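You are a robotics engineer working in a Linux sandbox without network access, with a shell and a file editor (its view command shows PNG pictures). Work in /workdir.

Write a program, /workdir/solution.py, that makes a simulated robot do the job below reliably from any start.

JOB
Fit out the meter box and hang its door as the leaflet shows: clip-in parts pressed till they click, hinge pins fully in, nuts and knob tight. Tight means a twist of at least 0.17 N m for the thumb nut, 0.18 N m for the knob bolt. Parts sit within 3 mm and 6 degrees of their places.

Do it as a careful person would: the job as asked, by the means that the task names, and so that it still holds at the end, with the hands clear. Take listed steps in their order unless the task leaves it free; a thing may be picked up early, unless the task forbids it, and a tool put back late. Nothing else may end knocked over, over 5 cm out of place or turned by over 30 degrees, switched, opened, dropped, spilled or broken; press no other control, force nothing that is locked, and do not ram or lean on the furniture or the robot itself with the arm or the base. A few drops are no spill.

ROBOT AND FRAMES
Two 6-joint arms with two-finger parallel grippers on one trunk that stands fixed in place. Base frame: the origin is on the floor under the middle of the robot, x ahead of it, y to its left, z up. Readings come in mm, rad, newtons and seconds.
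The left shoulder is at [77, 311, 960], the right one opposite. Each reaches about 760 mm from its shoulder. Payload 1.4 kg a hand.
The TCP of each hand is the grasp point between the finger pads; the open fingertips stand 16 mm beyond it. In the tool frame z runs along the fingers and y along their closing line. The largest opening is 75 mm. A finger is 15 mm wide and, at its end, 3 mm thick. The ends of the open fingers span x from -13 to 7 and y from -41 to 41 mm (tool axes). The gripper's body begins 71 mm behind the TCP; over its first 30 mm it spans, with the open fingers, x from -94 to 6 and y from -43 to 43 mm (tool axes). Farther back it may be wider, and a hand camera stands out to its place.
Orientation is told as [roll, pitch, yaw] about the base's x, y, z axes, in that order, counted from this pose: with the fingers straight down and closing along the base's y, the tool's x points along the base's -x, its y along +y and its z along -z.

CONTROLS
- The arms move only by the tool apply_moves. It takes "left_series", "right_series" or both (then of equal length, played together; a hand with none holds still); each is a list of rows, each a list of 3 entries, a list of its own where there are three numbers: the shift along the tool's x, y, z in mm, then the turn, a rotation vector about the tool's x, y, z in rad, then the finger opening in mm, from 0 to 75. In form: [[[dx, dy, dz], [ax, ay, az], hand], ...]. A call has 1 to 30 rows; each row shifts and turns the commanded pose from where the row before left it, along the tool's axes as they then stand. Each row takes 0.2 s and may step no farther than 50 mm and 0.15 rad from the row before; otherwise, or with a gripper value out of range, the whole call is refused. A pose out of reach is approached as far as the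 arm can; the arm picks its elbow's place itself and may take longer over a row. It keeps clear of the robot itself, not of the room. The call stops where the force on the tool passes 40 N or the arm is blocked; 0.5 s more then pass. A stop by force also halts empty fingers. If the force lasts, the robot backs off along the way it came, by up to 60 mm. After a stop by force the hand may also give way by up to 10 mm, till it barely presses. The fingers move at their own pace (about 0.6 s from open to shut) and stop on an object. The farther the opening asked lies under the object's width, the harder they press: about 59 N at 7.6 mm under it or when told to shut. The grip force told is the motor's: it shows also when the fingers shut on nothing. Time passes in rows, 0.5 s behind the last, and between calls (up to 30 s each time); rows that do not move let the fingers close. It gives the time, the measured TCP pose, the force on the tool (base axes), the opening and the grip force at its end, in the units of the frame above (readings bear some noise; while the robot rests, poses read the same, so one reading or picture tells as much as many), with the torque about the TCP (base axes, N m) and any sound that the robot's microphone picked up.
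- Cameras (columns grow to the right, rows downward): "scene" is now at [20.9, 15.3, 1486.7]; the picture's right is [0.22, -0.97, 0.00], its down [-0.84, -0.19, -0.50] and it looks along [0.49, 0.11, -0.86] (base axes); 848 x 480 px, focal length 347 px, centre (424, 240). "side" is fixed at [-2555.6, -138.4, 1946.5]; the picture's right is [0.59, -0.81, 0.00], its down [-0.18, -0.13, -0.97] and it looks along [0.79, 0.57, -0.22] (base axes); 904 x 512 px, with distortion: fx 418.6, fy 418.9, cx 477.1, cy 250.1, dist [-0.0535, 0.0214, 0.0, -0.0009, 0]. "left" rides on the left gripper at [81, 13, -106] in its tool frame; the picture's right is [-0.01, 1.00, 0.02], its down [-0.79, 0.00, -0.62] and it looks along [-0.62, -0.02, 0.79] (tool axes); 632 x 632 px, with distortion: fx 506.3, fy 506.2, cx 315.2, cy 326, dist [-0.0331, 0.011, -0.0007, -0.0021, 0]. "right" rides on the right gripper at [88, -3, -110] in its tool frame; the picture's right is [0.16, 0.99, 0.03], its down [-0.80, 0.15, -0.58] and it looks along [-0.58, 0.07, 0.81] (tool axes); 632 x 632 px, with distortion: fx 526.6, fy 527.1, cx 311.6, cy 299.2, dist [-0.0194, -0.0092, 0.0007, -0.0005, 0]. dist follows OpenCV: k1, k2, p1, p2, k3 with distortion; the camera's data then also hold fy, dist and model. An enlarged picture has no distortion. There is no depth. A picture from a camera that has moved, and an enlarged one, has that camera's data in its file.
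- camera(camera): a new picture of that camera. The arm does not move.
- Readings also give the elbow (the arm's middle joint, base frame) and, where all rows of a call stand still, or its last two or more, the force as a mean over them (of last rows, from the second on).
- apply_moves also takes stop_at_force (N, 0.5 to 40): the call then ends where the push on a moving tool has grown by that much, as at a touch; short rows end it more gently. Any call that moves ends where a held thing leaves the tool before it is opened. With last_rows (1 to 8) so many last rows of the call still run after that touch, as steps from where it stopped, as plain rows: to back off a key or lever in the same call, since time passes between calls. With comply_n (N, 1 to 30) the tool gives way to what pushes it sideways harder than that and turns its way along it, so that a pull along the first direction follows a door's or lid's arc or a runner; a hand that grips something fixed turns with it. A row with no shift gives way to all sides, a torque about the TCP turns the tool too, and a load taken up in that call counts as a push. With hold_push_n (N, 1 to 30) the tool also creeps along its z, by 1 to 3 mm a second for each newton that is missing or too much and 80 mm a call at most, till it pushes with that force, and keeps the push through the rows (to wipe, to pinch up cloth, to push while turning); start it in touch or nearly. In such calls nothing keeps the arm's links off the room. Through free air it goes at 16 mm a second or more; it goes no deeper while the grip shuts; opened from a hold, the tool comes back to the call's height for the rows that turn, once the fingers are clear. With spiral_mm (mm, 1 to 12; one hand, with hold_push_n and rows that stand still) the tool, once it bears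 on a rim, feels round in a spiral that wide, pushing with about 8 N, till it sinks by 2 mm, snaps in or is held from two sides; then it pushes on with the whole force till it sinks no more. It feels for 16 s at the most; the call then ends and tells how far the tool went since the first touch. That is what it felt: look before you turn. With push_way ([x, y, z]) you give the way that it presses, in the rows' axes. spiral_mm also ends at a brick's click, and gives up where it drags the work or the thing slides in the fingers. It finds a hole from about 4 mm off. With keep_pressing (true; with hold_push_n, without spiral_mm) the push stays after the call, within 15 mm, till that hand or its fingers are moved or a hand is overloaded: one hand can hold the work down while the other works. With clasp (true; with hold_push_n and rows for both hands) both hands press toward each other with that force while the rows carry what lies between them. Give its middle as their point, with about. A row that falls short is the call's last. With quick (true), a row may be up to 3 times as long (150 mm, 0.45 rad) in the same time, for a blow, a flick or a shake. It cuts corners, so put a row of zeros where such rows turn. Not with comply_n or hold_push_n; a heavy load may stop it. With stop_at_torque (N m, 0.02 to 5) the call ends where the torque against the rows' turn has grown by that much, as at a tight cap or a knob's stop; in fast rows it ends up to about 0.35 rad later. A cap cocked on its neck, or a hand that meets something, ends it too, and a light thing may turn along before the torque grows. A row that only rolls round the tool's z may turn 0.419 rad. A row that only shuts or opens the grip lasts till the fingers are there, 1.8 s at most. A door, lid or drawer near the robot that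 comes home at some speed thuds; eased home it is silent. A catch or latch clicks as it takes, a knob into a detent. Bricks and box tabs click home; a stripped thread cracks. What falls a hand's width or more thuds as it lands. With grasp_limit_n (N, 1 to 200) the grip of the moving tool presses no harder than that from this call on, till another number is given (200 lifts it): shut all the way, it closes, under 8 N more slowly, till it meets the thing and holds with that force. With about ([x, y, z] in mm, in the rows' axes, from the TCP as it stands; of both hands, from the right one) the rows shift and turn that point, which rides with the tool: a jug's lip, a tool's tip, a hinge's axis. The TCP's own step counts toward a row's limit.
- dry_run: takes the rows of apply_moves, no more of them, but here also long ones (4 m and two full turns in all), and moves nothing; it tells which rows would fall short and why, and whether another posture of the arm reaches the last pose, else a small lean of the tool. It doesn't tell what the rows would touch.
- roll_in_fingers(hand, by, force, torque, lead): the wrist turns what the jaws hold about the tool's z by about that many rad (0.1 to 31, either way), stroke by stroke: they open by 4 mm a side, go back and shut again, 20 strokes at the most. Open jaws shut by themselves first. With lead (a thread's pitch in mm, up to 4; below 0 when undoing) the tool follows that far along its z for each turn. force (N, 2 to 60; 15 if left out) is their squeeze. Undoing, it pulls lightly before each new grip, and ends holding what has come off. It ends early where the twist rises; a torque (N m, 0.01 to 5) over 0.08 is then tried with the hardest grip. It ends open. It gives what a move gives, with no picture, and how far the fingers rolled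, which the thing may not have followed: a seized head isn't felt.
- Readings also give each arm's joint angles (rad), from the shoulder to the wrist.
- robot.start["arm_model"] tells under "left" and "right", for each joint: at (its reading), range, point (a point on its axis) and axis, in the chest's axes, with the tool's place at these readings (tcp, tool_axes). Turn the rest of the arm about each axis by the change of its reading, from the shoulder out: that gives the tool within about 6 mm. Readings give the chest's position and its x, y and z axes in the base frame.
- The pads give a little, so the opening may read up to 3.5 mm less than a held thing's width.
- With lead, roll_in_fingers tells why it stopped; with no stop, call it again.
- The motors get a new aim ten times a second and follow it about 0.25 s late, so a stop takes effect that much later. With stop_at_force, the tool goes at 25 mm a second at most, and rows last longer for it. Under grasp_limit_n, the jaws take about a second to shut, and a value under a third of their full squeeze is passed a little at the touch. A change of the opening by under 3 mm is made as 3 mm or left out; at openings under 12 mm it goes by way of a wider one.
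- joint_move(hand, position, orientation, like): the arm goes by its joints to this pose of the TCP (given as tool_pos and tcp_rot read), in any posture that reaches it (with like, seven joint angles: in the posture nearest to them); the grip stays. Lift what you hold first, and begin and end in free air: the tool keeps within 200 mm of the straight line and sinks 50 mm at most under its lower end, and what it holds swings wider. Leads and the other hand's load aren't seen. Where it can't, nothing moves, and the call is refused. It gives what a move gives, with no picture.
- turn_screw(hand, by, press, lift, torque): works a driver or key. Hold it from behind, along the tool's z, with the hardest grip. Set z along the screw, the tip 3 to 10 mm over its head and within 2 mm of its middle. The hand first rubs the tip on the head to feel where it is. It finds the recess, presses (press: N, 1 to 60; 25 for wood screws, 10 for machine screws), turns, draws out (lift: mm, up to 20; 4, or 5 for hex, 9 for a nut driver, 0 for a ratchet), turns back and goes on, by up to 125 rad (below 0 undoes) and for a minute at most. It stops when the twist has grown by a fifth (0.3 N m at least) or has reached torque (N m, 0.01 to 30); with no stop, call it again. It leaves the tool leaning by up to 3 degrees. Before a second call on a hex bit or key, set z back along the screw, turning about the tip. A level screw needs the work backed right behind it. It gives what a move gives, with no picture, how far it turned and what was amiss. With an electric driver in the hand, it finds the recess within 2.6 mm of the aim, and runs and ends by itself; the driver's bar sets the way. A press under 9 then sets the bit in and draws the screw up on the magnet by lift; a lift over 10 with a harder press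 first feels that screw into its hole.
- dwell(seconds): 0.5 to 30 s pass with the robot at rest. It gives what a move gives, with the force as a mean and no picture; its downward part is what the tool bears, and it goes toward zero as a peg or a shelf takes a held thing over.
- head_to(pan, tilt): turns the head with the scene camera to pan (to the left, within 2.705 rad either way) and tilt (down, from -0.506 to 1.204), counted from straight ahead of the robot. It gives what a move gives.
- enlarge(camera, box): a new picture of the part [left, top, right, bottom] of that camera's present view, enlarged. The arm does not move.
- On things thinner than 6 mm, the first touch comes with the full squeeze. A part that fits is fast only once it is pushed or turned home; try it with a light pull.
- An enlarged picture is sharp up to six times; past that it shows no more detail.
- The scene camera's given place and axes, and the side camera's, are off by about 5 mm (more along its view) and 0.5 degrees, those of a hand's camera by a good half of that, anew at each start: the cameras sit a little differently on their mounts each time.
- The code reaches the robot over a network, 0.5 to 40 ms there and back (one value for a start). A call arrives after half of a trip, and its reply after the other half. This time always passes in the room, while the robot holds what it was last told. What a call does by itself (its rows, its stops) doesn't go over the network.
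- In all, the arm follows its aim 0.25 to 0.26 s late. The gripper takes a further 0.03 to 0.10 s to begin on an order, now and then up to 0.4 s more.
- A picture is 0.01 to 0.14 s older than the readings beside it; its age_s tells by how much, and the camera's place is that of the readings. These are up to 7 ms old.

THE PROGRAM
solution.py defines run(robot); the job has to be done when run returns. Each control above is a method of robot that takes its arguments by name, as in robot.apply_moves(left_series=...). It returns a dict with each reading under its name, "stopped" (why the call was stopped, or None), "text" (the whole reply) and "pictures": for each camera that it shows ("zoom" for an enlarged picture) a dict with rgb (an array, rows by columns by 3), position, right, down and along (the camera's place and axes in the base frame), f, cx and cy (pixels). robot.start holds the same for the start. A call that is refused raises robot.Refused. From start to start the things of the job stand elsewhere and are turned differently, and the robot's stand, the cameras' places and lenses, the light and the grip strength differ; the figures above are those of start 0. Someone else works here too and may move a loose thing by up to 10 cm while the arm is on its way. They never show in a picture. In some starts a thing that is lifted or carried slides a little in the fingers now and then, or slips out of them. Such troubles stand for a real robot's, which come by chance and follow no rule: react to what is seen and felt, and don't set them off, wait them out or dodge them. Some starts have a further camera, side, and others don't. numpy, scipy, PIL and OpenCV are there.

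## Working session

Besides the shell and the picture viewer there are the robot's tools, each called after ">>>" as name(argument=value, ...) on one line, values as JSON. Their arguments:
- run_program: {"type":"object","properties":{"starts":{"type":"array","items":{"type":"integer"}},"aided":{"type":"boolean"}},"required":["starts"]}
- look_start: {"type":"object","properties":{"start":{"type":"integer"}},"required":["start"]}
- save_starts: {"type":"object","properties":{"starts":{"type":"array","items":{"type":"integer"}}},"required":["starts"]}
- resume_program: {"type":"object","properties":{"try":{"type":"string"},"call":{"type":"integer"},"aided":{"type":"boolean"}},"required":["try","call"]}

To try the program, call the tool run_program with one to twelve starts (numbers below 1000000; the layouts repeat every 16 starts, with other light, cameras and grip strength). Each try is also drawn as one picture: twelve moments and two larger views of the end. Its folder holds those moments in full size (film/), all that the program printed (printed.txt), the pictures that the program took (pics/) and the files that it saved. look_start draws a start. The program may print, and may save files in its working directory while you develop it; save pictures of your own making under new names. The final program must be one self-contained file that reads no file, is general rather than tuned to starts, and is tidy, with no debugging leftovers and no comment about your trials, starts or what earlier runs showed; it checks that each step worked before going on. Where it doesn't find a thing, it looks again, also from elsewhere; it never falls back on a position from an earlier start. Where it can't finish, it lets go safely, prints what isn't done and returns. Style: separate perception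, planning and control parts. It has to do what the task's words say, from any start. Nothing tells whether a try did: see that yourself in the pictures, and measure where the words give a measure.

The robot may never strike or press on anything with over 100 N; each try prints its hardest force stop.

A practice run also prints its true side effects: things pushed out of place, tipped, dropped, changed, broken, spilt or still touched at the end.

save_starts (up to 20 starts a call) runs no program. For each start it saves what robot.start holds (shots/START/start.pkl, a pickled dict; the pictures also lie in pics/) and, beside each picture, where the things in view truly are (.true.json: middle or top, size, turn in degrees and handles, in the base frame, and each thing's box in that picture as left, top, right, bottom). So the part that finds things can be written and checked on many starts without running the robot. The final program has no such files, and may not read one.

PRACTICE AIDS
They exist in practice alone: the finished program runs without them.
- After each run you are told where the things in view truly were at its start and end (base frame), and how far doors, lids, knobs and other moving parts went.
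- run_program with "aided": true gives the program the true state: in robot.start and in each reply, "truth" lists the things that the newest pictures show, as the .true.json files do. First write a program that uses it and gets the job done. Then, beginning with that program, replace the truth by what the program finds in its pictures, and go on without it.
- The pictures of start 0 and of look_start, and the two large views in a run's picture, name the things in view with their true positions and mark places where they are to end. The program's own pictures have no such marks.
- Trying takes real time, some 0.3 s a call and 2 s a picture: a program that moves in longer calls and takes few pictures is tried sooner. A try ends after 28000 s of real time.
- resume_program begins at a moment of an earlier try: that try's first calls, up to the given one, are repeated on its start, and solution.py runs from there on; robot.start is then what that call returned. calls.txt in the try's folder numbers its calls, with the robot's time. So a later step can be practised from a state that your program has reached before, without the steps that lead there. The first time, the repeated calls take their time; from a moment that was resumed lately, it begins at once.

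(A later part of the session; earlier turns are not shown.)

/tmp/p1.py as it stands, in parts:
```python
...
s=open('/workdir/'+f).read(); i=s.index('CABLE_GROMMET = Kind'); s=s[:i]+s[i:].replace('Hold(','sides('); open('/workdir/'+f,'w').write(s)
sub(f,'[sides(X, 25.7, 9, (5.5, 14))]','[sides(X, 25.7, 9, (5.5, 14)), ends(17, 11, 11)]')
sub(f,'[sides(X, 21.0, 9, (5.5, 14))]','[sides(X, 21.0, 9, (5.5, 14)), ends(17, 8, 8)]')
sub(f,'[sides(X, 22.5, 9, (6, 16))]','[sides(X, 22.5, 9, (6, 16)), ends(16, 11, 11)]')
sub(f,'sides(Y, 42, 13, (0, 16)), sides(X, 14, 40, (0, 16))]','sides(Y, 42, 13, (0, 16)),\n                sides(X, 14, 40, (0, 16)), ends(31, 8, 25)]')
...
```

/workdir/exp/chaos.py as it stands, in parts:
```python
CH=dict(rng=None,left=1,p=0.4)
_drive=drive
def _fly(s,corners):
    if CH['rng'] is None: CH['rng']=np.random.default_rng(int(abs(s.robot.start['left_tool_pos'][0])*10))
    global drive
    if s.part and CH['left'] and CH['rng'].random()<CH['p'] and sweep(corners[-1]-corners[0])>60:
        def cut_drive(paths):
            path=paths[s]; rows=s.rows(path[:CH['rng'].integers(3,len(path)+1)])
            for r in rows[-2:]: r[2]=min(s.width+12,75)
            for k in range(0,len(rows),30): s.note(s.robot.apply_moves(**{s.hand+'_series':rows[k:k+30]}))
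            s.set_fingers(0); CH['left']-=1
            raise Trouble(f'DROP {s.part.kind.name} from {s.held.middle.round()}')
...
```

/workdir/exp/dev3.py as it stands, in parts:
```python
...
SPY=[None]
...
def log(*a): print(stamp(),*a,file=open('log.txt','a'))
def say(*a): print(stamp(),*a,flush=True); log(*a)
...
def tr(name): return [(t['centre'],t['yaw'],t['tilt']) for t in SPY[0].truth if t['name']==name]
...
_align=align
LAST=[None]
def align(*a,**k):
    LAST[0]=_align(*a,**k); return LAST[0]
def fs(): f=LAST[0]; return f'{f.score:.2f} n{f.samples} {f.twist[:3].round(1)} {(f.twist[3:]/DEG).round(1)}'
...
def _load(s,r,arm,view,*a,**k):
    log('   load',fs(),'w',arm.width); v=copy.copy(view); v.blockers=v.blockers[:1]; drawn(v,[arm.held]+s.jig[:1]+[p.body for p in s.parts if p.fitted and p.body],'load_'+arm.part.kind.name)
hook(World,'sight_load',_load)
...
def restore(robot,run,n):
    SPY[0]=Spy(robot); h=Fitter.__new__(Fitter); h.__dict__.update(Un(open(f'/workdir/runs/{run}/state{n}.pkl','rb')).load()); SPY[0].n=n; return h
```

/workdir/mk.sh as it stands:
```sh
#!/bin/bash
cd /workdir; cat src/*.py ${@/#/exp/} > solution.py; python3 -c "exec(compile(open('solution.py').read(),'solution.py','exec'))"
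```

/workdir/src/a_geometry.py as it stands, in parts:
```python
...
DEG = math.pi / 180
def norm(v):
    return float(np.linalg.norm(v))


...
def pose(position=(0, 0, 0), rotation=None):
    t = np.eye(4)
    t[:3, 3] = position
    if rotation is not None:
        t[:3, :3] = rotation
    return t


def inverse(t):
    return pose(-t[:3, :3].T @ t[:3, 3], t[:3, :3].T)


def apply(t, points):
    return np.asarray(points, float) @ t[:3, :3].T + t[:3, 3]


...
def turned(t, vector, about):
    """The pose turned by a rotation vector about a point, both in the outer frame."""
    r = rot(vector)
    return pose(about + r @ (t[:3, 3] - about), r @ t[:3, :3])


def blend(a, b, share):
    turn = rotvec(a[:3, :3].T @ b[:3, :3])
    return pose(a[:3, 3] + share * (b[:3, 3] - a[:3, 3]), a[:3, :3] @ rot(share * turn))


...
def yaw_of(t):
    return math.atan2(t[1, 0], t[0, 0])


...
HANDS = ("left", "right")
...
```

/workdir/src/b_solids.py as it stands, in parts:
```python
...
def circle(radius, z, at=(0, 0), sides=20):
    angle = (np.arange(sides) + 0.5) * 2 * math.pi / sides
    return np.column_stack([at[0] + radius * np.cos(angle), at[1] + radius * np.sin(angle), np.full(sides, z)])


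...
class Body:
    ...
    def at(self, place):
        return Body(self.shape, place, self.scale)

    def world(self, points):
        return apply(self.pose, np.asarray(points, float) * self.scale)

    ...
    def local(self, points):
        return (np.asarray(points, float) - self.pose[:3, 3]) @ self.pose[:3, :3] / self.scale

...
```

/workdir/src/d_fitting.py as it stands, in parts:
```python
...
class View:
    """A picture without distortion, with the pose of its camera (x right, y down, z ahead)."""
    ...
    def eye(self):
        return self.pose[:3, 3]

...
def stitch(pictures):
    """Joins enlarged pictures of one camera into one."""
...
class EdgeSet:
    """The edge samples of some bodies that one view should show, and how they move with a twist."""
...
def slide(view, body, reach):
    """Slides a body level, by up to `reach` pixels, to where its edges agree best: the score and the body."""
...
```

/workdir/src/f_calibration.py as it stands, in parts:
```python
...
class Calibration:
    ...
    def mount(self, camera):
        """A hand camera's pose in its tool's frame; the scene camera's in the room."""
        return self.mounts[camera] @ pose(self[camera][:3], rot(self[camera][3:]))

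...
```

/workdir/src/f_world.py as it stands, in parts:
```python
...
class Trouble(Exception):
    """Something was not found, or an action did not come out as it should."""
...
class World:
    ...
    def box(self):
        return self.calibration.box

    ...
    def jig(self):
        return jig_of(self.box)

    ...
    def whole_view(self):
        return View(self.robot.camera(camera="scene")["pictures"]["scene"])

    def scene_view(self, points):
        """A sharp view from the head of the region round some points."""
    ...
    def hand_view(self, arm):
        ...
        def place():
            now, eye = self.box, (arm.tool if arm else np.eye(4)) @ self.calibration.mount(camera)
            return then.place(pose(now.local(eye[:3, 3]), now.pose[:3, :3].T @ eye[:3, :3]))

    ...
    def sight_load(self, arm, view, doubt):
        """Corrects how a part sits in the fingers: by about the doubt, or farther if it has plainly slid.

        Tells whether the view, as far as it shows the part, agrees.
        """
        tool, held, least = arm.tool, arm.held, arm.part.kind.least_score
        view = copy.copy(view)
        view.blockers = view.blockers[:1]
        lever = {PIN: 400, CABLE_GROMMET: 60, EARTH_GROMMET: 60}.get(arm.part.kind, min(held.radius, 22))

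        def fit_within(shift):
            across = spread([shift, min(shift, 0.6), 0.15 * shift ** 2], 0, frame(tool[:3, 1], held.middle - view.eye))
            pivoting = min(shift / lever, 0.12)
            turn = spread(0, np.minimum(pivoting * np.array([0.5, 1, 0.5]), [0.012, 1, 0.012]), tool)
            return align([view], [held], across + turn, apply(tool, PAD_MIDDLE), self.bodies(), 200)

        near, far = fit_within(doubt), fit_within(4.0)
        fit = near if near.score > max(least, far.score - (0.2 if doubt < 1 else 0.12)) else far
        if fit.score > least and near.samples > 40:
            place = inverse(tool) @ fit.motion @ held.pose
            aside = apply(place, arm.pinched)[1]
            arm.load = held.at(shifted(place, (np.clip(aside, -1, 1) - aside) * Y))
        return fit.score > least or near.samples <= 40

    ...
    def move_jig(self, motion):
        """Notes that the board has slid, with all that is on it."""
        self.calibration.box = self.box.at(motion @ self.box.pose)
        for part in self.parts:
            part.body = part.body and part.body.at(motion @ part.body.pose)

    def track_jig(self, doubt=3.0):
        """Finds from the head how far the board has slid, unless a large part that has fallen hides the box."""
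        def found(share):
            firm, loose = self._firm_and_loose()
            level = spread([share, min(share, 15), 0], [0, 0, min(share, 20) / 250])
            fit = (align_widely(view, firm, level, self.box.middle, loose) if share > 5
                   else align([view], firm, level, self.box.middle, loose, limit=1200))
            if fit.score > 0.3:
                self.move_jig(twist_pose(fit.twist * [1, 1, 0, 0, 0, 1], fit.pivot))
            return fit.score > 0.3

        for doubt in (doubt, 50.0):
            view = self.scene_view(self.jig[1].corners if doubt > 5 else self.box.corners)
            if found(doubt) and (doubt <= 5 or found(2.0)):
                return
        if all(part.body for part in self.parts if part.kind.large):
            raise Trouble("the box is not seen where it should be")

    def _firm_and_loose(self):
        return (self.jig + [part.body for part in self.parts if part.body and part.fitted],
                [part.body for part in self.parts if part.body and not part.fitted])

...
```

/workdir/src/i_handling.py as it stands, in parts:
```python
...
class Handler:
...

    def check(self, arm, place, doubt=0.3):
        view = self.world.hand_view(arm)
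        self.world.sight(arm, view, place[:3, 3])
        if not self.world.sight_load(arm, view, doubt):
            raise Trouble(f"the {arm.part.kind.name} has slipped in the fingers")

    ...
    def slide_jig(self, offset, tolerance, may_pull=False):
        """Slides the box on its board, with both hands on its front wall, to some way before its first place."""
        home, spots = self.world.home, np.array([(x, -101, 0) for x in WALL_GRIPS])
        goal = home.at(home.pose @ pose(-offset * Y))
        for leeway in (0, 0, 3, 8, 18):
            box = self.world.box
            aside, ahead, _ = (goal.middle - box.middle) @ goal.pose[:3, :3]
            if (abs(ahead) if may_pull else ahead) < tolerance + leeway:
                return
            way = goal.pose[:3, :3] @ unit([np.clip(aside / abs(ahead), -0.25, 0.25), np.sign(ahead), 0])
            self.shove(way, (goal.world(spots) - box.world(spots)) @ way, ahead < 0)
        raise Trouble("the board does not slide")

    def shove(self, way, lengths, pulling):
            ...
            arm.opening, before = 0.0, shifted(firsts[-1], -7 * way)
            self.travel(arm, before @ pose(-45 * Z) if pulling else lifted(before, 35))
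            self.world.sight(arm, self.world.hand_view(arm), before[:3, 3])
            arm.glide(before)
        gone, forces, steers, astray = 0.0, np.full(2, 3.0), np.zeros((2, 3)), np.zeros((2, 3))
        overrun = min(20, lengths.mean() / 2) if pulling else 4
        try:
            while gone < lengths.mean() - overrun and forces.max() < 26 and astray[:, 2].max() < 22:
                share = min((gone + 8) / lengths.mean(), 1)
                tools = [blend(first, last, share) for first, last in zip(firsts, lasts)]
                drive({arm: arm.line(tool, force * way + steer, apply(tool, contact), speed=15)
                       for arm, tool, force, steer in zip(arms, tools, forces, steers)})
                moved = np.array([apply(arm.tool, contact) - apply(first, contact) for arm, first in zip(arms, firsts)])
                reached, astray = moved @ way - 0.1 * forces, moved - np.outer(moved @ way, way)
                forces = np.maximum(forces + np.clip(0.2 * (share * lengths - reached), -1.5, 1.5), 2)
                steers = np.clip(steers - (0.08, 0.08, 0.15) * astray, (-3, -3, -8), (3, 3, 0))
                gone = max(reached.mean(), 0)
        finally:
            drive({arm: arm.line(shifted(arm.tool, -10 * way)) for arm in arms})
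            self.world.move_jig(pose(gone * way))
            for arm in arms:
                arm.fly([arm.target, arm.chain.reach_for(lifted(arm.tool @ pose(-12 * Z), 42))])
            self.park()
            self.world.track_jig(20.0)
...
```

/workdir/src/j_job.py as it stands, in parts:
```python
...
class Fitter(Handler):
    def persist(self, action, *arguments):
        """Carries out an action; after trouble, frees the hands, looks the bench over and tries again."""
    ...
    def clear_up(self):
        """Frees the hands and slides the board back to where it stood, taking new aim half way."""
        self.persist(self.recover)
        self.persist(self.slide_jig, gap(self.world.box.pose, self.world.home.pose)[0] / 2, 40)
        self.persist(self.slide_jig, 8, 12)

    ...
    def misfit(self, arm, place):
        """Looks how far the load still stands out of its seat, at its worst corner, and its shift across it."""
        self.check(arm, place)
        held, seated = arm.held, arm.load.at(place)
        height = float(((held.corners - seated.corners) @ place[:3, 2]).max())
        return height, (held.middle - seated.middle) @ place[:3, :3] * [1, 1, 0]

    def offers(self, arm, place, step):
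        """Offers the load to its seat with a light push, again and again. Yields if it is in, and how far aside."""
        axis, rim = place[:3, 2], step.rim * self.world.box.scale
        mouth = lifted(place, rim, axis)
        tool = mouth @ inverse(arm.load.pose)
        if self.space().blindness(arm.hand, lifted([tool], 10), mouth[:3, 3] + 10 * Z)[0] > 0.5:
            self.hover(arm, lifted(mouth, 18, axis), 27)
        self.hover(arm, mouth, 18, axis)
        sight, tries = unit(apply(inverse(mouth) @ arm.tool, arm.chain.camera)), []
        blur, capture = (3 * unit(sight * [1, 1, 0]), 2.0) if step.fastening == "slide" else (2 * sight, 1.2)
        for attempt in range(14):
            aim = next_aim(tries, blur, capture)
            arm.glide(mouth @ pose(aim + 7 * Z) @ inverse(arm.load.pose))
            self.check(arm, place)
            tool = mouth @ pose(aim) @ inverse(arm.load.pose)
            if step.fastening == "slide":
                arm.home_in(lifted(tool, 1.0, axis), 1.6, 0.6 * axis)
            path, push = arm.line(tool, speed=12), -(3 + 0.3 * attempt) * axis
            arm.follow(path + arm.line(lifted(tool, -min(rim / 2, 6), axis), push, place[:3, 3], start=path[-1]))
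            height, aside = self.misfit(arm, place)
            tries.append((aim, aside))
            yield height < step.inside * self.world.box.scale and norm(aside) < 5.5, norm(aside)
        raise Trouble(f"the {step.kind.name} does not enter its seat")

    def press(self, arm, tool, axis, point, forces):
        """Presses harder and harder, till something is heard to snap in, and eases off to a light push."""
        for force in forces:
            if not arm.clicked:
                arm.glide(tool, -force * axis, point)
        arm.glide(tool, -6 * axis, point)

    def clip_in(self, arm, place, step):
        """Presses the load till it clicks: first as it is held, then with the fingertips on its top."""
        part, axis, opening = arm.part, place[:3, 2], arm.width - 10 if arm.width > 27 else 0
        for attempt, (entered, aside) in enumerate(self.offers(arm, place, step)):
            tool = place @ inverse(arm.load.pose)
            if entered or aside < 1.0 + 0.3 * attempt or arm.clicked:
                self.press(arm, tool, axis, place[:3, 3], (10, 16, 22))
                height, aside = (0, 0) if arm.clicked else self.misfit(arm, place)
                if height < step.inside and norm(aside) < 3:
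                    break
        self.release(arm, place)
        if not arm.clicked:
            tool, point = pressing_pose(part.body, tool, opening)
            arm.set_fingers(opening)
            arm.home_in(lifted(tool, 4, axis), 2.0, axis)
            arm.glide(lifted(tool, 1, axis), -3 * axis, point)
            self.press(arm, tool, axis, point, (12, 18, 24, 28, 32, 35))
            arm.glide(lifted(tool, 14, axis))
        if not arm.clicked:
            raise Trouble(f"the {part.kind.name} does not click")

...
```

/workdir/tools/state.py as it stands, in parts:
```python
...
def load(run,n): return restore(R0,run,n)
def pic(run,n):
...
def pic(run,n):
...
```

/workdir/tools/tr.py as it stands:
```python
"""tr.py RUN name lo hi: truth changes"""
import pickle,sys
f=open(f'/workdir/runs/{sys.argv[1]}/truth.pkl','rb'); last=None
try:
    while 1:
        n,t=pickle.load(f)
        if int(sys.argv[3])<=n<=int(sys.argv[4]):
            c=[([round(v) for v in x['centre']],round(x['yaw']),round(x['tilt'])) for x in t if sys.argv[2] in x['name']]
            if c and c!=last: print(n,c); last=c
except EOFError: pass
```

```bash
cd /workdir/tools; cat b_shove.py; export OMP_NUM_THREADS=1; python3 b_shove.py 053 2>&1 | cut -c1-260 | head -70
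```

```text
import sys,glob,re,numpy as np
np.set_printoptions(precision=1,suppress=True)
for d in sorted(sum([glob.glob(f'/workdir/runs/{g}*') for g in sys.argv[1:]],[])):
    J=[]
    for l in open(d+'/log.txt'):
        if ' jig ' in l:
            J.append((int(l[1:].split()[0]),np.array(re.findall(r'\[([^\]]*)\]',l)[-1].split(),float)))
    h=J[0][1]; c,s=np.cos(h[3]),np.sin(h[3]); R=np.array([[c,-s],[s,c]]); out=[]; last=np.zeros(2)
    for n,j in J:
        p=(j[:2]-h[:2])@R
        if np.linalg.norm(p-last)>4: out.append(f'{n}:({p[0]:.0f},{p[1]:.0f},{np.degrees(j[3]-h[3]):.1f})'); last=p
    print(d[14:],h[:2].round(),round(np.degrees(h[3])),*out)
053_start50 [547. 108.] -87 224:(-3,-59,1.1) 1326:(-8,3,0.0)
053_start54 [655.  43.] -90 215:(-13,-146,7.4) 1745:(-27,-71,6.9) 1774:(-35,-10,6.3)
053_start56 [594. 130.] -91 114:(-1,-115,-0.6) 1286:(-3,-52,1.1) 1313:(-3,-5,0.6)
053_start57 [567. 147.] -88 169:(-4,-84,0.0) 1499:(-4,-42,1.1) 1525:(-1,-1,-0.6)
053_start68 [636. -34.] -91 217:(2,-135,-1.7) 1359:(-0,-59,-2.9) 1390:(3,3,-0.6)
053_start74 [668.  92.] -84 249:(5,-146,-1.1) 1359:(2,-73,1.1) 1388:(-3,-6,0.0)
053_start75 [592. 169.] -84 219:(9,-105,-4.0)
053_start78 [654. -30.] -92 169:(-1,-156,-0.6) 1240:(-4,-73,-1.7) 1273:(-5,2,-2.9)
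```

```bash
cd /workdir/tools; export OMP_NUM_THREADS=1; python3 b_shove.py 048 049 050 051 2>&1 | cut -c1-200; python3 tr.py 053_start54 "case door" 1700 1775 | cut -c1-60 | tr '\n' ' '; echo; python3 tr.py 053_start75 "fuse board" 1885 1930 | cut -c1-60 | tr '\n' ' '; grep -n "BOARD_X\|BOARD_Y" ../src/c_models.py | head -3; sed -n 90,140p ../exp/dev3.py; grep -n "def align_widely" -A22 ../src/d_fitting.py
```

```text
048_start43 [592. 169.] -84 238:(2,-114,-0.6) 1366:(6,2,-0.6)
048_start46 [655. -32.] -92 155:(-0,-140,0.0) 1311:(-5,1,0.6)
048_start47 [603.  69.] -91 124:(8,-157,-4.6) 1173:(13,-3,0.6)
048_start48 [558.  68.] -90 160:(-10,-97,4.6) 1315:(-15,0,-2.9)
049_start33 [623. -82.] -97 225:(-4,-152,2.9) 1228:(-5,-90,4.0) 1279:(-22,-4,0.0)
049_start34 [547. 106.] -87 179:(-2,-71,1.7) 1242:(-1,-3,0.0)
049_start35 [652. 123.] -94 155:(-4,-134,4.0) 1402:(-1,4,1.7)
049_start36 [636. -33.] -91 186:(-3,-154,1.1) 1265:(-9,-4,0.0)
050_start38 [653.  42.] -90 200:(-2,-128,1.1) 1743:(-7,-8,-1.1)
050_start39 [581. -17.] -94 203:(-2,-91,0.6) 1355:(-2,-3,-0.6)
050_start40 [595. 135.] -91 123:(11,-123,-2.9) 1319:(12,-1,0.6)
050_start41 [568. 143.] -89 186:(2,-110,-2.3) 1373:(12,-8,0.0)
050_start42 [667.  91.] -84 240:(-4,-128,5.7) 1508:(-28,-8,0.0)
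050_start44 [604. 180.] -86 200:(10,-114,-2.9) 1485:(21,0,2.3)
050_start45 [633. 146.] -92 154:(17,-129,-8.6) 1457:(25,2,-0.6)
050_start53 [614. 112.] -85 169:(8,-130,-4.0) 1539:(8,3,0.0)
051_start49 [621. -79.] -96 238:(-6,-129,2.3) 1366:(-10,-50,0.0) 1396:(-12,9,0.0)
051_start52 [634. -34.] -91 215:(-2,-154,1.1) 1494:(-4,-76,0.0) 1526:(-3,2,1.1)
051_start58 [668.  90.] -84 220:(4,-136,-1.1) 1766:(1,-62,1.7) 1793:(2,-2,-0.6)
051_start59 [590. 173.] -83 243:(-9,-134,5.2) 1615:(-10,-64,2.9) 1645:(-20,1,1.7)
051_start61 [635. 145.] -92 181:(9,-154,-2.9) 1546:(-5,-65,-0.6) 1577:(-1,-2,-0.6)
051_start62 [655. -30.] -92 167:(6,-129,-3.4) 659:(0,-96,0.6) 683:(-0,-66,2.3) 708:(-5,-35,4.6) 732:(-9,-5,5.2)
051_start63 [604.  70.] -91 132:(4,-135,-1.7) 1141:(-3,-55,0.6) 1171:(-4,2,1.1)
051_start64 [557.  66.] -90 156:(-4,-84,1.1) 1238:(-7,-36,0.0) 1265:(-4,2,2.3)
1700 [([517, 60, 837], -82, 0)] 1720 [([518, 60, 837], -82, 0)] 1724 [([538, 64, 837], -79, 0)] 1725 [([547, 64, 837], -80, 0)] 1726 [([559, 65, 837], -81, 0)] 1730 [([579, 74, 837], -83, 0)] 1731 [([592, 76, 837], -83, 0)] 1756 [([611, 78, 838], -81, 1)] 1757 [([621, 78, 837], -80, 0)] 1758 [([634, 79, 837], -81, 0)] 1759 [([654, 84, 837], -83, 0)] 
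1885 [([503, 149, 788], -88, 0)] 1899 [([532, 147, 788], -90, 0)] 1903 [([548, 148, 788], -88, 0)] 1907 [([603, 140, 788], -82, 0)] 10:BOARD_X, BOARD_Y, BENCH_HALF, BENCH_FRONT = (-459.6, 459.6), (-195.2, 154.4), 575.0, -231.0
35:    items = [block(BOARD_X, BOARD_Y, (BENCH_TOP, BOARD_TOP), "wood")]
    def persistent_id(s,o):
        if isinstance(o,Spy): return 'SPY'
        if isinstance(o,(Kind,Shape,type)):
            for k,v in globals().items():
                if v is o: return k
                if isinstance(v,Kind) and v.shape is o: return k+'.shape'
class Un(pickle.Unpickler):
    def persistent_load(s,k): return SPY[0] if k=='SPY' else eval(k)
def checkpoint(h,tag='',quiet=False):
    with open(f'state{SPY[0].n}.pkl','wb') as f: Pk(f).dump(h.__dict__)
    log('SAVED' if quiet else 'CHECKPOINT',tag,f'{time.time()-SPY[0].t0:.0f}s real {time.process_time():.0f}s cpu')
def restore(robot,run,n):
    SPY[0]=Spy(robot); h=Fitter.__new__(Fitter); h.__dict__.update(Un(open(f'/workdir/runs/{run}/state{n}.pkl','rb')).load()); SPY[0].n=n; return h
244:def align_widely(view, bodies, uncertainty, pivot, blockers=()):
245-    """`align` for a large uncertainty: first on a reduced picture, from several starting places."""
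246-    random, coarse = np.random.default_rng(0), view.reduced(2)
247-    best, best_score = np.eye(4), -1.0
248-    for attempt in range(10):
249-        start = twist_pose(uncertainty @ random.standard_normal(uncertainty.shape[1]) * 0.5 * (attempt > 0), pivot)
250-        for share in (0.7, 0.25):
251-            moved = [body.at(start @ body.pose) for body in bodies]
252-            fit = align([coarse], moved, share * uncertainty, pivot, blockers, 300)
253-            start = fit.motion @ start
254-        if fit.score > best_score:
255-            best, best_score = start, fit.score
256-        if best_score > 0.5:
257-            break
258-    moved = [body.at(best @ body.pose) for body in bodies]
259-    fit = align([view], moved, spread(2.0, 0.008), apply(best, pivot), blockers)
260-    return Fit(pose_twist(fit.motion @ best, pivot), pivot, fit.score, fit.information, fit.samples)
261-
262-
263-def slide(view, body, reach):
264-    """Slides a body level, by up to `reach` pixels, to where its edges agree best: the score and the body."""
265-    index, points, weights = body.visible_edges(view.eye, 160)
266-    pixels = view.project(points)
```

View /workdir/runs/053_start54/film.png

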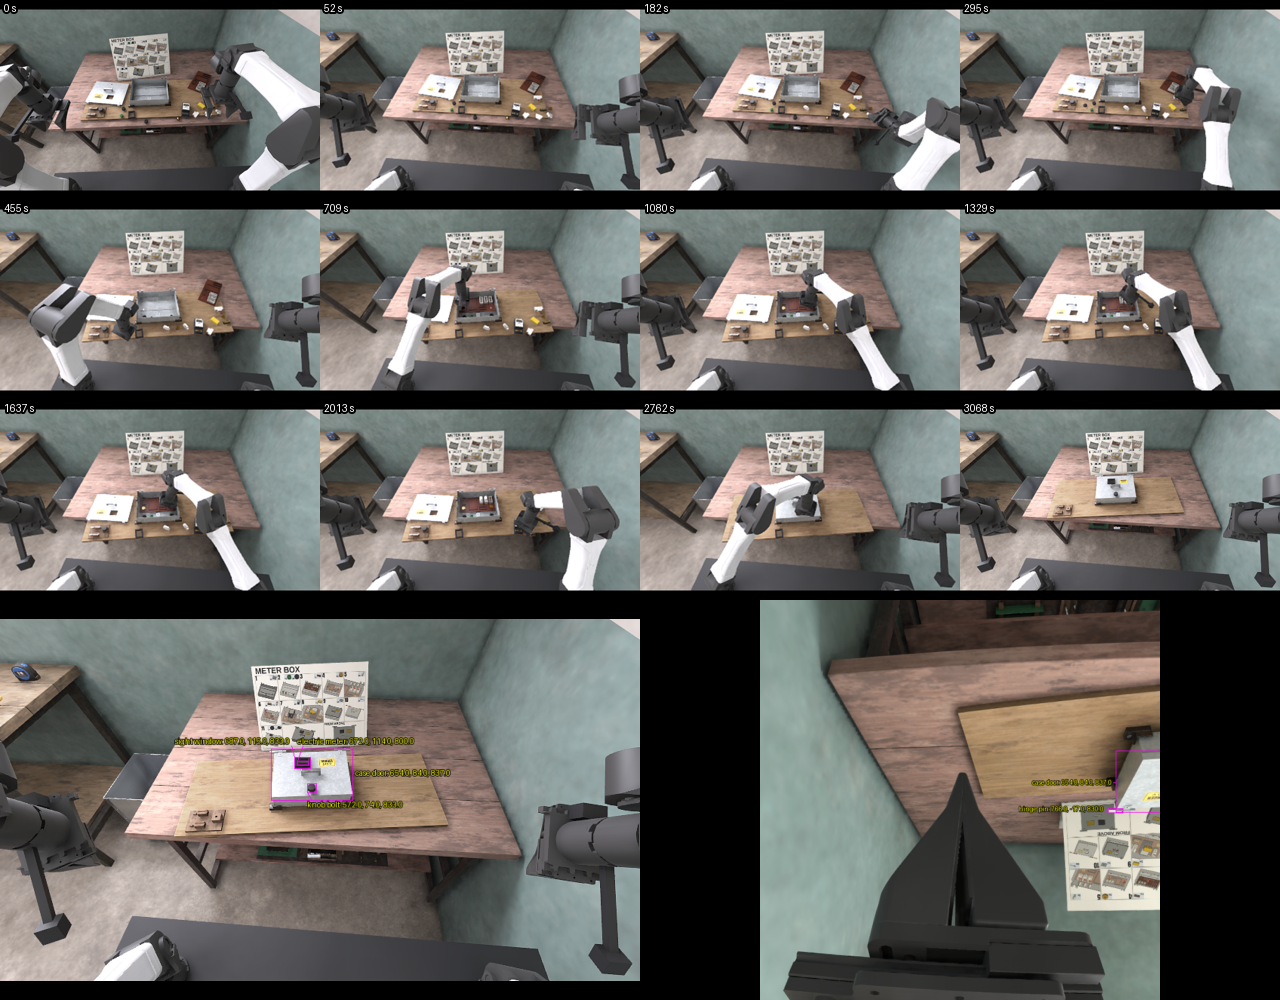

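```bash
cd /workdir/tools; export OMP_NUM_THREADS=1; cat state.py; ls ../runs/053_start75/ | tr '\n' ' '; ls ../runs/053_start75/pics | tail -5; sed -n '1888,1928p' ../runs/053_start75/calls.txt | awk '{printf "%s %s %s; ",$1,$2,$4}'
```

```text
"""from state import *; h=load(run,n): a checkpoint, offline"""
import glob,sys
exec(compile(''.join(open(f).read() for f in sorted(glob.glob('/workdir/src/*.py')))+open('/workdir/exp/dev3.py').read(),'solution.py','exec'))
from sheet import sheet
import json
def log(*a): pass
def drawn(*a,**k): pass
class R0: start={'clock':0}; Refused=Exception
def load(run,n): return restore(R0,run,n)
def pic(run,n):
    f=glob.glob(f'/workdir/runs/{run}/pics/{n:03d}_*.png')[0]; p=json.load(open(f[:-3]+'json')); p['rgb']=cv2.imread(f)[:,:,::-1].copy(); return p
import functools
@functools.lru_cache(None)
def picmap(run):
    c=[int(l.split()[0]) for l in open(f'/workdir/runs/{run}/calls.txt') if l.split()[-1] in('camera','enlarge')]
    f=sorted((x for x in glob.glob(f'/workdir/runs/{run}/pics/*.png') if not os.path.basename(x).startswith('000_')),key=lambda x:int(os.path.basename(x).split('_')[0]))
    assert len(c)>=len(f),(len(c),len(f))
    return dict(zip(c[len(c)-len(f):],f))
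def pic(run,n):
    f=picmap(run)[n]; p=json.load(open(f[:-3]+'json')); p['rgb']=cv2.imread(f)[:,:,::-1].copy(); p['name']=f.split('_')[-1][:-4]; return p
calls.txt dbg film film.png log.txt pics printed.txt solution.py state1006.pkl state1033.pkl state1062.pkl state1100.pkl state1132.pkl state1347.pkl state1556.pkl state1726.pkl state1867.pkl state1926.pkl state1938.pkl state1950.pkl state1962.pkl state1974.pkl state1986.pkl state1998.pkl state2010.pkl state2022.pkl state2034.pkl state2046.pkl state237.pkl state259.pkl state305.pkl state330.pkl state341.pkl state436.pkl state51.pkl state613.pkl state826.pkl state863.pkl state897.pkl state974.pkl truth.pkl 994_left.png
996_left.json
996_left.png
998_left.json
998_left.png
1888 3062.7 enlarge; 1889 3070.7 apply_moves; 1890 3070.7 camera; 1891 3072.8 apply_moves; 1892 3078.3 apply_moves; 1893 3078.4 camera; 1894 3080.4 apply_moves; 1895 3082.3 apply_moves; 1896 3083.7 apply_moves; 1897 3084.8 apply_moves; 1898 3086.1 apply_moves; 1899 3087.2 apply_moves; 1900 3089.9 apply_moves; 1901 3091.2 apply_moves; 1902 3092.3 apply_moves; 1903 3093.7 apply_moves; 1904 3095.7 apply_moves; 1905 3096.8 apply_moves; 1906 3097.9 apply_moves; 1907 3099.0 apply_moves; 1908 3102.4 apply_moves; 1909 3104.1 apply_moves; 1910 3105.4 apply_moves; 1911 3106.1 joint_move; 1912 3110.9 apply_moves; 1913 3111.6 joint_move; 1914 3117.2 apply_moves; 1915 3117.2 enlarge; 1916 3117.2 enlarge; 1917 3117.2 enlarge; 1918 3117.3 enlarge; 1919 3117.3 enlarge; 1920 3117.3 enlarge; 1921 3118.9 enlarge; 1922 3118.9 enlarge; 1923 3118.9 enlarge; 1924 3118.9 enlarge; 1925 3119.0 enlarge; 1926 3119.0 enlarge; 1927 3120.9 enlarge; 1928 3120.9 enlarge; 
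```

View /workdir/runs/053_start75/film.png

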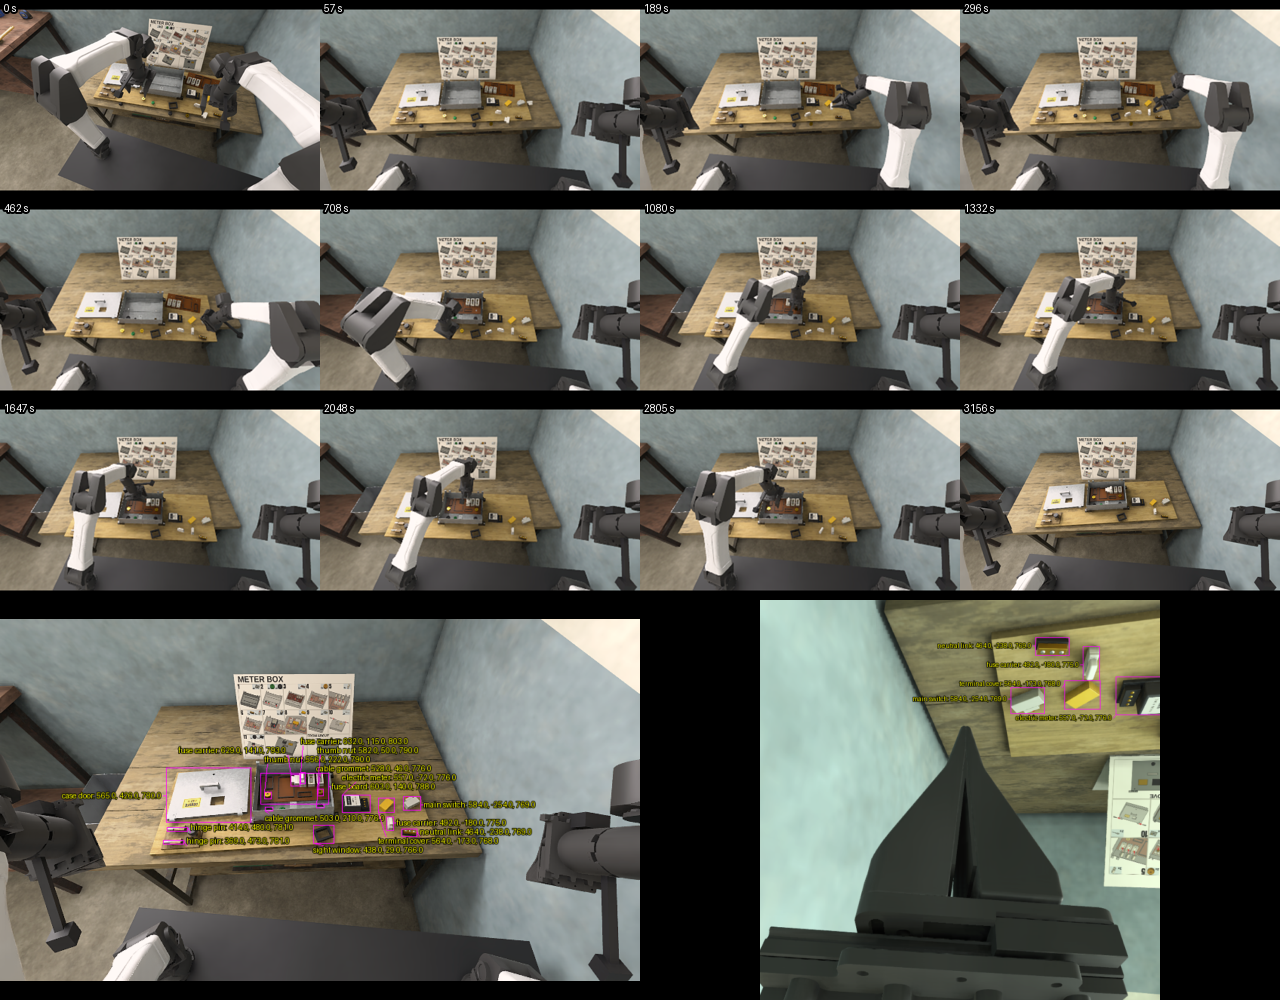

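```bash
cd /workdir/tools; export OMP_NUM_THREADS=1; cat > t1.py <<'E'
from state import *
run='053_start75'; h=load(run,1926); w=h.world
print(w.home.local(w.box.pose[:3,3]), (yaw_of(w.box.pose)-yaw_of(w.home.pose))/DEG)
v=View(stitch([pic(run,n) for n in range(1921,1927)]),w.calibration.mount('scene'))
w.scene_view=lambda p:v
try: w.track_jig(20.); print('ok',w.home.local(w.box.pose[:3,3]), (yaw_of(w.box.pose)-yaw_of(w.home.pose))/DEG)
except Exception as e: print(e)
im=v.rgb.copy(); e=EdgeSet(v,w.jig,(),np.zeros(3),3000)
for u in e.pixels: cv2.circle(im,tuple(u.astype(int)),2,(255,0,255),-1)
cv2.imwrite('/tmp/s.jpg',cv2.resize(im,None,fx=.5,fy=.5,interpolation=cv2.INTER_AREA)[:,:,::-1])
E
python3 t1.py; sed -n 263,280p ../src/d_fitting.py
```

```text
[ -8.21 -17.01   0.  ] -4.22468827950771
[1926 0s] TROUBLE the box is not seen where it should be
the box is not seen where it should be
def slide(view, body, reach):
    """Slides a body level, by up to `reach` pixels, to where its edges agree best: the score and the body."""
    index, points, weights = body.visible_edges(view.eye, 160)
    pixels = view.project(points)
    along = view.project(points + 0.1 * body.shape.tangents[index] @ body.pose[:3, :3].T) - pixels
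    direction = np.rint(np.arctan2(along[:, 0], -along[:, 1]) * DIRECTIONS / math.pi).astype(int) % DIRECTIONS
    inside = view.shows(pixels, reach)
    column, row = np.rint(pixels[inside] - reach).astype(int).T
    windows = np.lib.stride_tricks.sliding_window_view(view.edge_maps, (2 * reach + 1,) * 2, (1, 2))
    scores = np.tensordot(weights[inside].astype(np.float32), windows[direction[inside], row, column], 1)
    shift = np.array(np.unravel_index(scores.argmax(), scores.shape))[::-1] - reach
    middle = view.at_height(view.project(body.middle) + shift, body.middle[2])
    return float(scores.max() / weights.sum()), body.at(shifted(body.pose, middle - body.middle))
```

View /tmp/s.jpg

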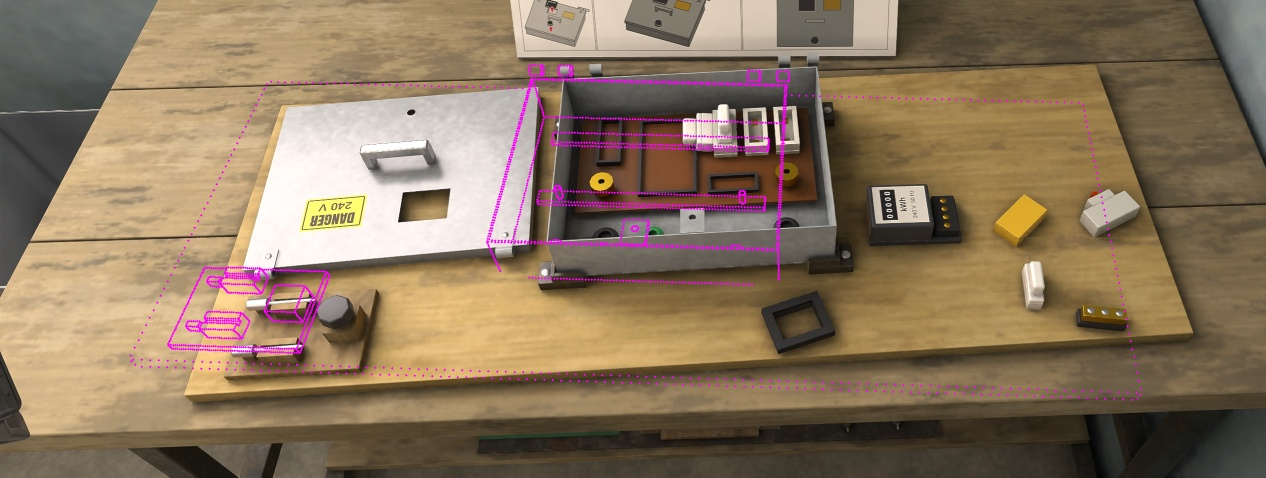

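```bash
cd /workdir && grep -n "align_widely\|sight_load\|\.check(\|misfit(\|offers(" src/*.py && cat exp/p1.py | head -40; ls runs/053_start54/*.pkl | tr '\n' ' '; grep -n "def turned" -A4 src/a_geometry.py
```

```text
src/d_fitting.py:244:def align_widely(view, bodies, uncertainty, pivot, blockers=()):
src/f_calibration.py:107:        fit = (align_widely(view, bodies, doubt, pivot, blockers) if norm(doubt[:3]) > 12
src/f_world.py:184:    def sight_load(self, arm, view, doubt):
src/f_world.py:230:            fit = (align_widely(view, firm, level, self.box.middle, loose) if share > 5
src/i_handling.py:94:        if not world.sight_load(arm, world.hand_view(arm), 2.0):
src/i_handling.py:113:        self.check(arm, place, 1.0)
src/i_handling.py:118:        if not self.world.sight_load(arm, view, doubt):
src/j_job.py:118:    def misfit(self, arm, place):
src/j_job.py:120:        self.check(arm, place)
src/j_job.py:125:    def offers(self, arm, place, step):
src/j_job.py:138:            self.check(arm, place)
src/j_job.py:144:            height, aside = self.misfit(arm, place)
src/j_job.py:159:        for attempt, (entered, aside) in enumerate(self.offers(arm, place, step)):
src/j_job.py:163:                height, aside = (0, 0) if arm.clicked else self.misfit(arm, place)
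src/j_job.py:178:        if any(entered for entered, _ in self.offers(arm, place, step)):
src/j_job.py:184:        for entered, _ in self.offers(arm, place, step):
src/j_job.py:187:                height, aside = self.misfit(arm, place)
def run(robot):
    h=restore(robot,'051_start62',335); w=h.world
    h.recover()
    P=lambda k:[p for p in w.parts if p.kind is k]
    say([p.body.middle.round() for p in P(NUT)])
    for p in (P(CARRIER)[0],P(LINK)[0],max(P(NUT),key=lambda p:-p.body.middle[1]),P(METER)[0],P(SWITCH)[0]):
        try: h.nudge(p)
        except Trouble: pass
        h.recover()
    h.persist(h.fit,STEPS[4]); say('done')
runs/053_start54/state1124.pkl runs/053_start54/state1145.pkl runs/053_start54/state1168.pkl runs/053_start54/state1229.pkl runs/053_start54/state1250.pkl runs/053_start54/state1300.pkl runs/053_start54/state1326.pkl runs/053_start54/state1349.pkl runs/053_start54/state1374.pkl runs/053_start54/state1412.pkl runs/053_start54/state1498.pkl runs/053_start54/state1667.pkl runs/053_start54/state1691.pkl runs/053_start54/state1774.pkl runs/053_start54/state233.pkl runs/053_start54/state254.pkl runs/053_start54/state290.pkl runs/053_start54/state317.pkl runs/053_start54/state373.pkl runs/053_start54/state50.pkl runs/053_start54/state570.pkl runs/053_start54/truth.pkl 89:def turned(t, vector, about):
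90-    """The pose turned by a rotation vector about a point, both in the outer frame."""
91-    r = rot(vector)
92-    return pose(about + r @ (t[:3, 3] - about), r @ t[:3, :3])
93-
```

```bash
cd /workdir && PYTHONPATH=. python3 - <<'E'
from tools.ed import *
f='src/f_world.py'
sub(f,'''    def sight_load(self, arm, view, doubt):
        """Corrects how a part sits in the fingers: by about the doubt, or farther if it has plainly slid.
''','''    def sight_load(self, arm, view, doubt, margin):
        """Corrects how a part sits in the fingers: by about the doubt, or farther if that fits better by a margin.
''',1)
sub(f,'''far.score - (0.2 if doubt < 1 else 0.12))''','''far.score - margin)''',1)
sub(f,'''        for doubt in (doubt, 50.0):
            view = self.scene_view(self.jig[1].corners if doubt > 5 else self.box.corners)
            if found(doubt) and (doubt <= 5 or found(2.0)):
                return
        if all(part.body for part in self.parts if part.kind.large):
            raise Trouble("the box is not seen where it should be")
''','''        before = self.box.pose
        for motion in self._slides():
            self.move_jig(motion)
            view = self.scene_view(self.jig[1].corners if doubt > 5 else self.box.corners)
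            if found(doubt) and (doubt <= 5 or found(2.0)):
                return
            self.move_jig(before @ inverse(self.box.pose))
            doubt = 8.0
        if all(part.body for part in self.parts if part.kind.large):
            raise Trouble("the box is not seen where it should be")

    def _slides(self):
        """Guesses at how the board has slid: not at all, or else as each large outline on it fits best."""
        yield np.eye(4)
        view = self.whole_view()
        view.pose = self.overview.pose
        for body in self._firm_and_loose()[0]:
            if body.radius > 100:
                turns = [turned(body.pose, yaw * DEG * Z, body.middle) for yaw in range(-16, 17)]
                _, hit = max((slide(view, body.at(turn), 40) for turn in turns), key=lambda hit: hit[0])
                yield hit.pose @ inverse(body.pose)
''',1)
sub(f,'''[0, 0, min(share, 20) / 250]''','''[0, 0, share / 250]''',1)
f='src/i_handling.py'
sub(f,'world.hand_view(arm), 2.0)','world.hand_view(arm), 2.0, 0.12)',1)
sub(f,'self.check(arm, place, 1.0)','self.check(arm, place, 1.0, 0.12)',1)
sub(f,'def check(self, arm, place, doubt=0.3):','def check(self, arm, place, doubt=0.3, margin=0.2):',1)
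sub(f,'sight_load(arm, view, doubt)','sight_load(arm, view, doubt, margin)',1)
sub(f,'''                share = min((gone + 8) / lengths.mean(), 1)
                tools = [blend(first, last, share) for first, last in zip(firsts, lasts)]
''','''                aims = np.clip(lengths - lengths.mean() + gone + 8, 0, lengths)
                tools = [blend(*ends) for ends in zip(firsts, lasts, aims / lengths)]
''',1)
sub(f,'''                forces = np.maximum(forces + np.clip(0.2 * (share * lengths - reached), -1.5, 1.5), 2)
''','''                forces = forces + np.clip(0.2 * (aims - reached), -1.5, 1.5)
                forces = np.maximum(forces, max(forces.max() - 14, 2))
''',1)
sub(f,'''(goal.world(spots) - box.world(spots)) @ way, ahead < 0)''','''np.maximum((goal.world(spots) - box.world(spots)) @ way, 1), ahead < 0)''',1)
f='src/j_job.py'
sub(f,'''    def misfit(self, arm, place):''','''    def misfit(self, arm, place, margin=0.2):''',1)
sub(f,'''        self.check(arm, place)
        held, seated''','''        self.check(arm, place, margin=margin)
        held, seated''',1)
sub(f,'''Yields if it is in, and how far aside."""''','''Yields if it is in, or nearly so."""''',1)
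sub(f,'''            self.check(arm, place)
            tool = mouth''','''            self.check(arm, place, margin=0.2 if attempt < 3 else 0.1)
            tool = mouth''',1)
sub(f,'''            yield height < step.inside * self.world.box.scale and norm(aside) < 5.5, norm(aside)
''','''            yield (height < step.inside * self.world.box.scale and norm(aside) < 5.5,
                   height < step.rim and norm(aside) < 1.0 + 0.3 * attempt)
''',1)
sub(f,'''        """Presses the load till it clicks: first as it is held, then with the fingertips on its top."""
        part, axis, opening = arm.part, place[:3, 2], arm.width - 10 if arm.width > 27 else 0
        for attempt, (entered, aside) in enumerate(self.offers(arm, place, step)):
            tool = place @ inverse(arm.load.pose)
            if entered or aside < 1.0 + 0.3 * attempt or arm.clicked:
                self.press(arm, tool, axis, place[:3, 3], (10, 16, 22))
                height, aside = (0, 0) if arm.clicked else self.misfit(arm, place)
                if height < step.inside and norm(aside) < 3:
                    break
''','''        """Presses the load till it clicks: as it is held, and if that fails twice, with the fingertips on its top."""
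        part, axis, opening, failures = arm.part, place[:3, 2], arm.width - 10 if arm.width > 27 else 0, 0
        for entered, nearly in self.offers(arm, place, step):
            tool = place @ inverse(arm.load.pose)
            if entered or nearly or arm.clicked:
                self.press(arm, tool, axis, place[:3, 3], (10, 16, 22))
                if not arm.clicked:
                    height, aside = self.misfit(arm, place, 0.05)
                    failures += height < step.inside and norm(aside) < 2.2
                if arm.clicked or failures == 2:
                    break
''',1)
f='exp/dev3.py'
sub(f,'''LAST=[None]
def align(*a,**k):
    LAST[0]=_align(*a,**k); return LAST[0]''','''LAST=[None,None]
def align(*a,**k):
    LAST[:]=_align(*a,**k),LAST[0]; return LAST[0]''',1)
sub(f,'''log('   load',fs(),'w',arm.width)''','''log('   load',fs(),'w',arm.width,f'near {LAST[1].score:.2f}')''',1)
open(f,'a').write('''
_drive=drive
def drive(paths):
    _drive(paths)
    if len(paths)==2:
        import sys; L=sys._getframe(1).f_locals
        if 'forces' in L:
            R=L['box'].pose[:3,:3]; mv=[(apply(a.tool,L['contact'])-apply(f,L['contact']))@R for a,f in zip(L['arms'],L['firsts'])]
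            log('   shove',L['lengths'].round(),(L['way']@R)[0].round(2),'F',L['forces'].round(1),'st',(L['steers']@R)[:,0].round(1),'mv',*np.round(mv),'f',*[(-np.array(SPY[0].last[h+'_wrist_force'])@R).round() for h in HANDS],tr('case door')[:1])
''')
E
awk 'length>120 {print FILENAME": "FNR": "length}' src/*.py
cat > exp/p1.py <<'E'
def run(robot):
    h=restore(robot,'053_start54',233); w=h.world
    rep=lambda t:say(t,w.home.local(w.box.pose[:3,3])[:2].round(),round((yaw_of(w.box.pose)-yaw_of(w.home.pose))/DEG,1))
    rep('start')
    for m in (pose((30,-50,0)),turned(pose((-20,60,0)),Z*0.15,w.box.middle)):
        w.move_jig(m); rep('fooled'); w.track_jig(); rep('found')
    h.clear_up()
    for k in range(2):
        h.persist(lambda: h.slide_jig(150, 25, may_pull=True)); rep('pulled')
        h.clear_up()
E
./mk.sh dev3.py p1.py
```

```text
(no output)
```

>>> resume_program(try="053_start54", call=233, aided=true)

```text
start 54: the program ran to its end; ended at 826 s after 321 calls; force stops 0; side effects: none; picture: runs/054_start54/film.png
truly, at the start (base frame, mm): fuse board middle [781.0, -334.0, 770.0], turned 148.0 degrees; case door middle [680.0, 341.0, 781.0], turned 82.0 degrees; hinge pin middle [501.0, 402.0, 782.0], turned 93.0 degrees; hinge pin middle [546.0, 402.0, 782.0], turned 93.0 degrees; cable grommet middle [451.0, 69.0, 755.0], turned 175.0 degrees; cable grommet middle [541.0, 214.0, 769.0], turned 115.0 degrees; earth grommet middle [490.0, 220.0, 769.0], turned -126.0 degrees; thumb nut middle [464.0, -130.0, 757.0], turned -89.0 degrees; thumb nut middle [556.0, -411.0, 755.0], turned 66.0 degrees; fuse carrier middle [498.0, -391.0, 763.0], turned -90.0 degrees; fuse carrier middle [480.0, -317.0, 768.0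], turned 172.0 degrees; fuse carrier middle [487.0, -240.0, 768.0], turned 71.0 degrees; neutral link middle [535.0, -356.0, 770.0], turned -80.0 degrees; main switch middle [624.0, -339.0, 770.0], turned 2.0 degrees; electric meter middle [516.0, -181.0, 777.0], turned -101.0 degrees; terminal cover middle [549.0, -289.0, 769.0], turned 39.0 degrees
truly, at the end (base frame, mm): fuse board middle [785.0, -336.0, 770.0], turned 148.0 degrees; case door middle [679.0, 338.0, 781.0], turned 83.0 degrees; hinge pin middle [501.0, 397.0, 782.0], turned -180.0 degrees; hinge pin middle [545.0, 398.0, 782.0], turned -180.0 degrees; cable grommet middle [519.0, 265.0, 769.0], turned 101.0 degrees; cable grommet middle [540.0, 210.0, 769.0], turned 116.0 degrees; earth grommet middle [489.0, 216.0, 769.0], turned -125.0 degrees; thumb nut middle [516.0, -65.0, 769.0], turned 130.0 degrees; thumb nut middle [575.0, -353.0, 769.0], turned -134.0 degrees; fuse carrier middle [522.0, -113.0, 776.0], turned 121.0 degrees; fuse carrier middle [520.0, -1.0, 776.0], turned 151.0 degrees; fuse carrier middle [490.0, -245.0, 768.0], turned 71.0 degrees; neutral link middle [538.0, -360.0, 770.0], turned -79.0 degrees; main switch middle [628.0, -342.0, 770.0], turned 3.0 degrees; electric meter middle [519.0, -185.0, 777.0], turned -101.0 degrees; terminal cover middle [552.0, -293.0, 769.0], turned 40.0 degrees
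[233 410s] start [ -14. -157.] 7.8
[233 410s] fooled [  40. -125.] 7.8
[242 410s] found [ -14. -157.] 7.7
[242 410s] fooled [ -74. -188.] 16.3
[251 410s] found [ -14. -157.] 7.7
[330 512s] home off [-13.  -7.] 1.6 168s real 7s cpu
[365 571s] pulled [ -13. -136.] 4.7
[440 666s] home off [ 7. -2.] 0.7 392s real 13s cpu
[476 727s] pulled [  -3. -153.] 4.6
[554 826s] home off [3. 2.] 0.4 629s real 18s cpu
```

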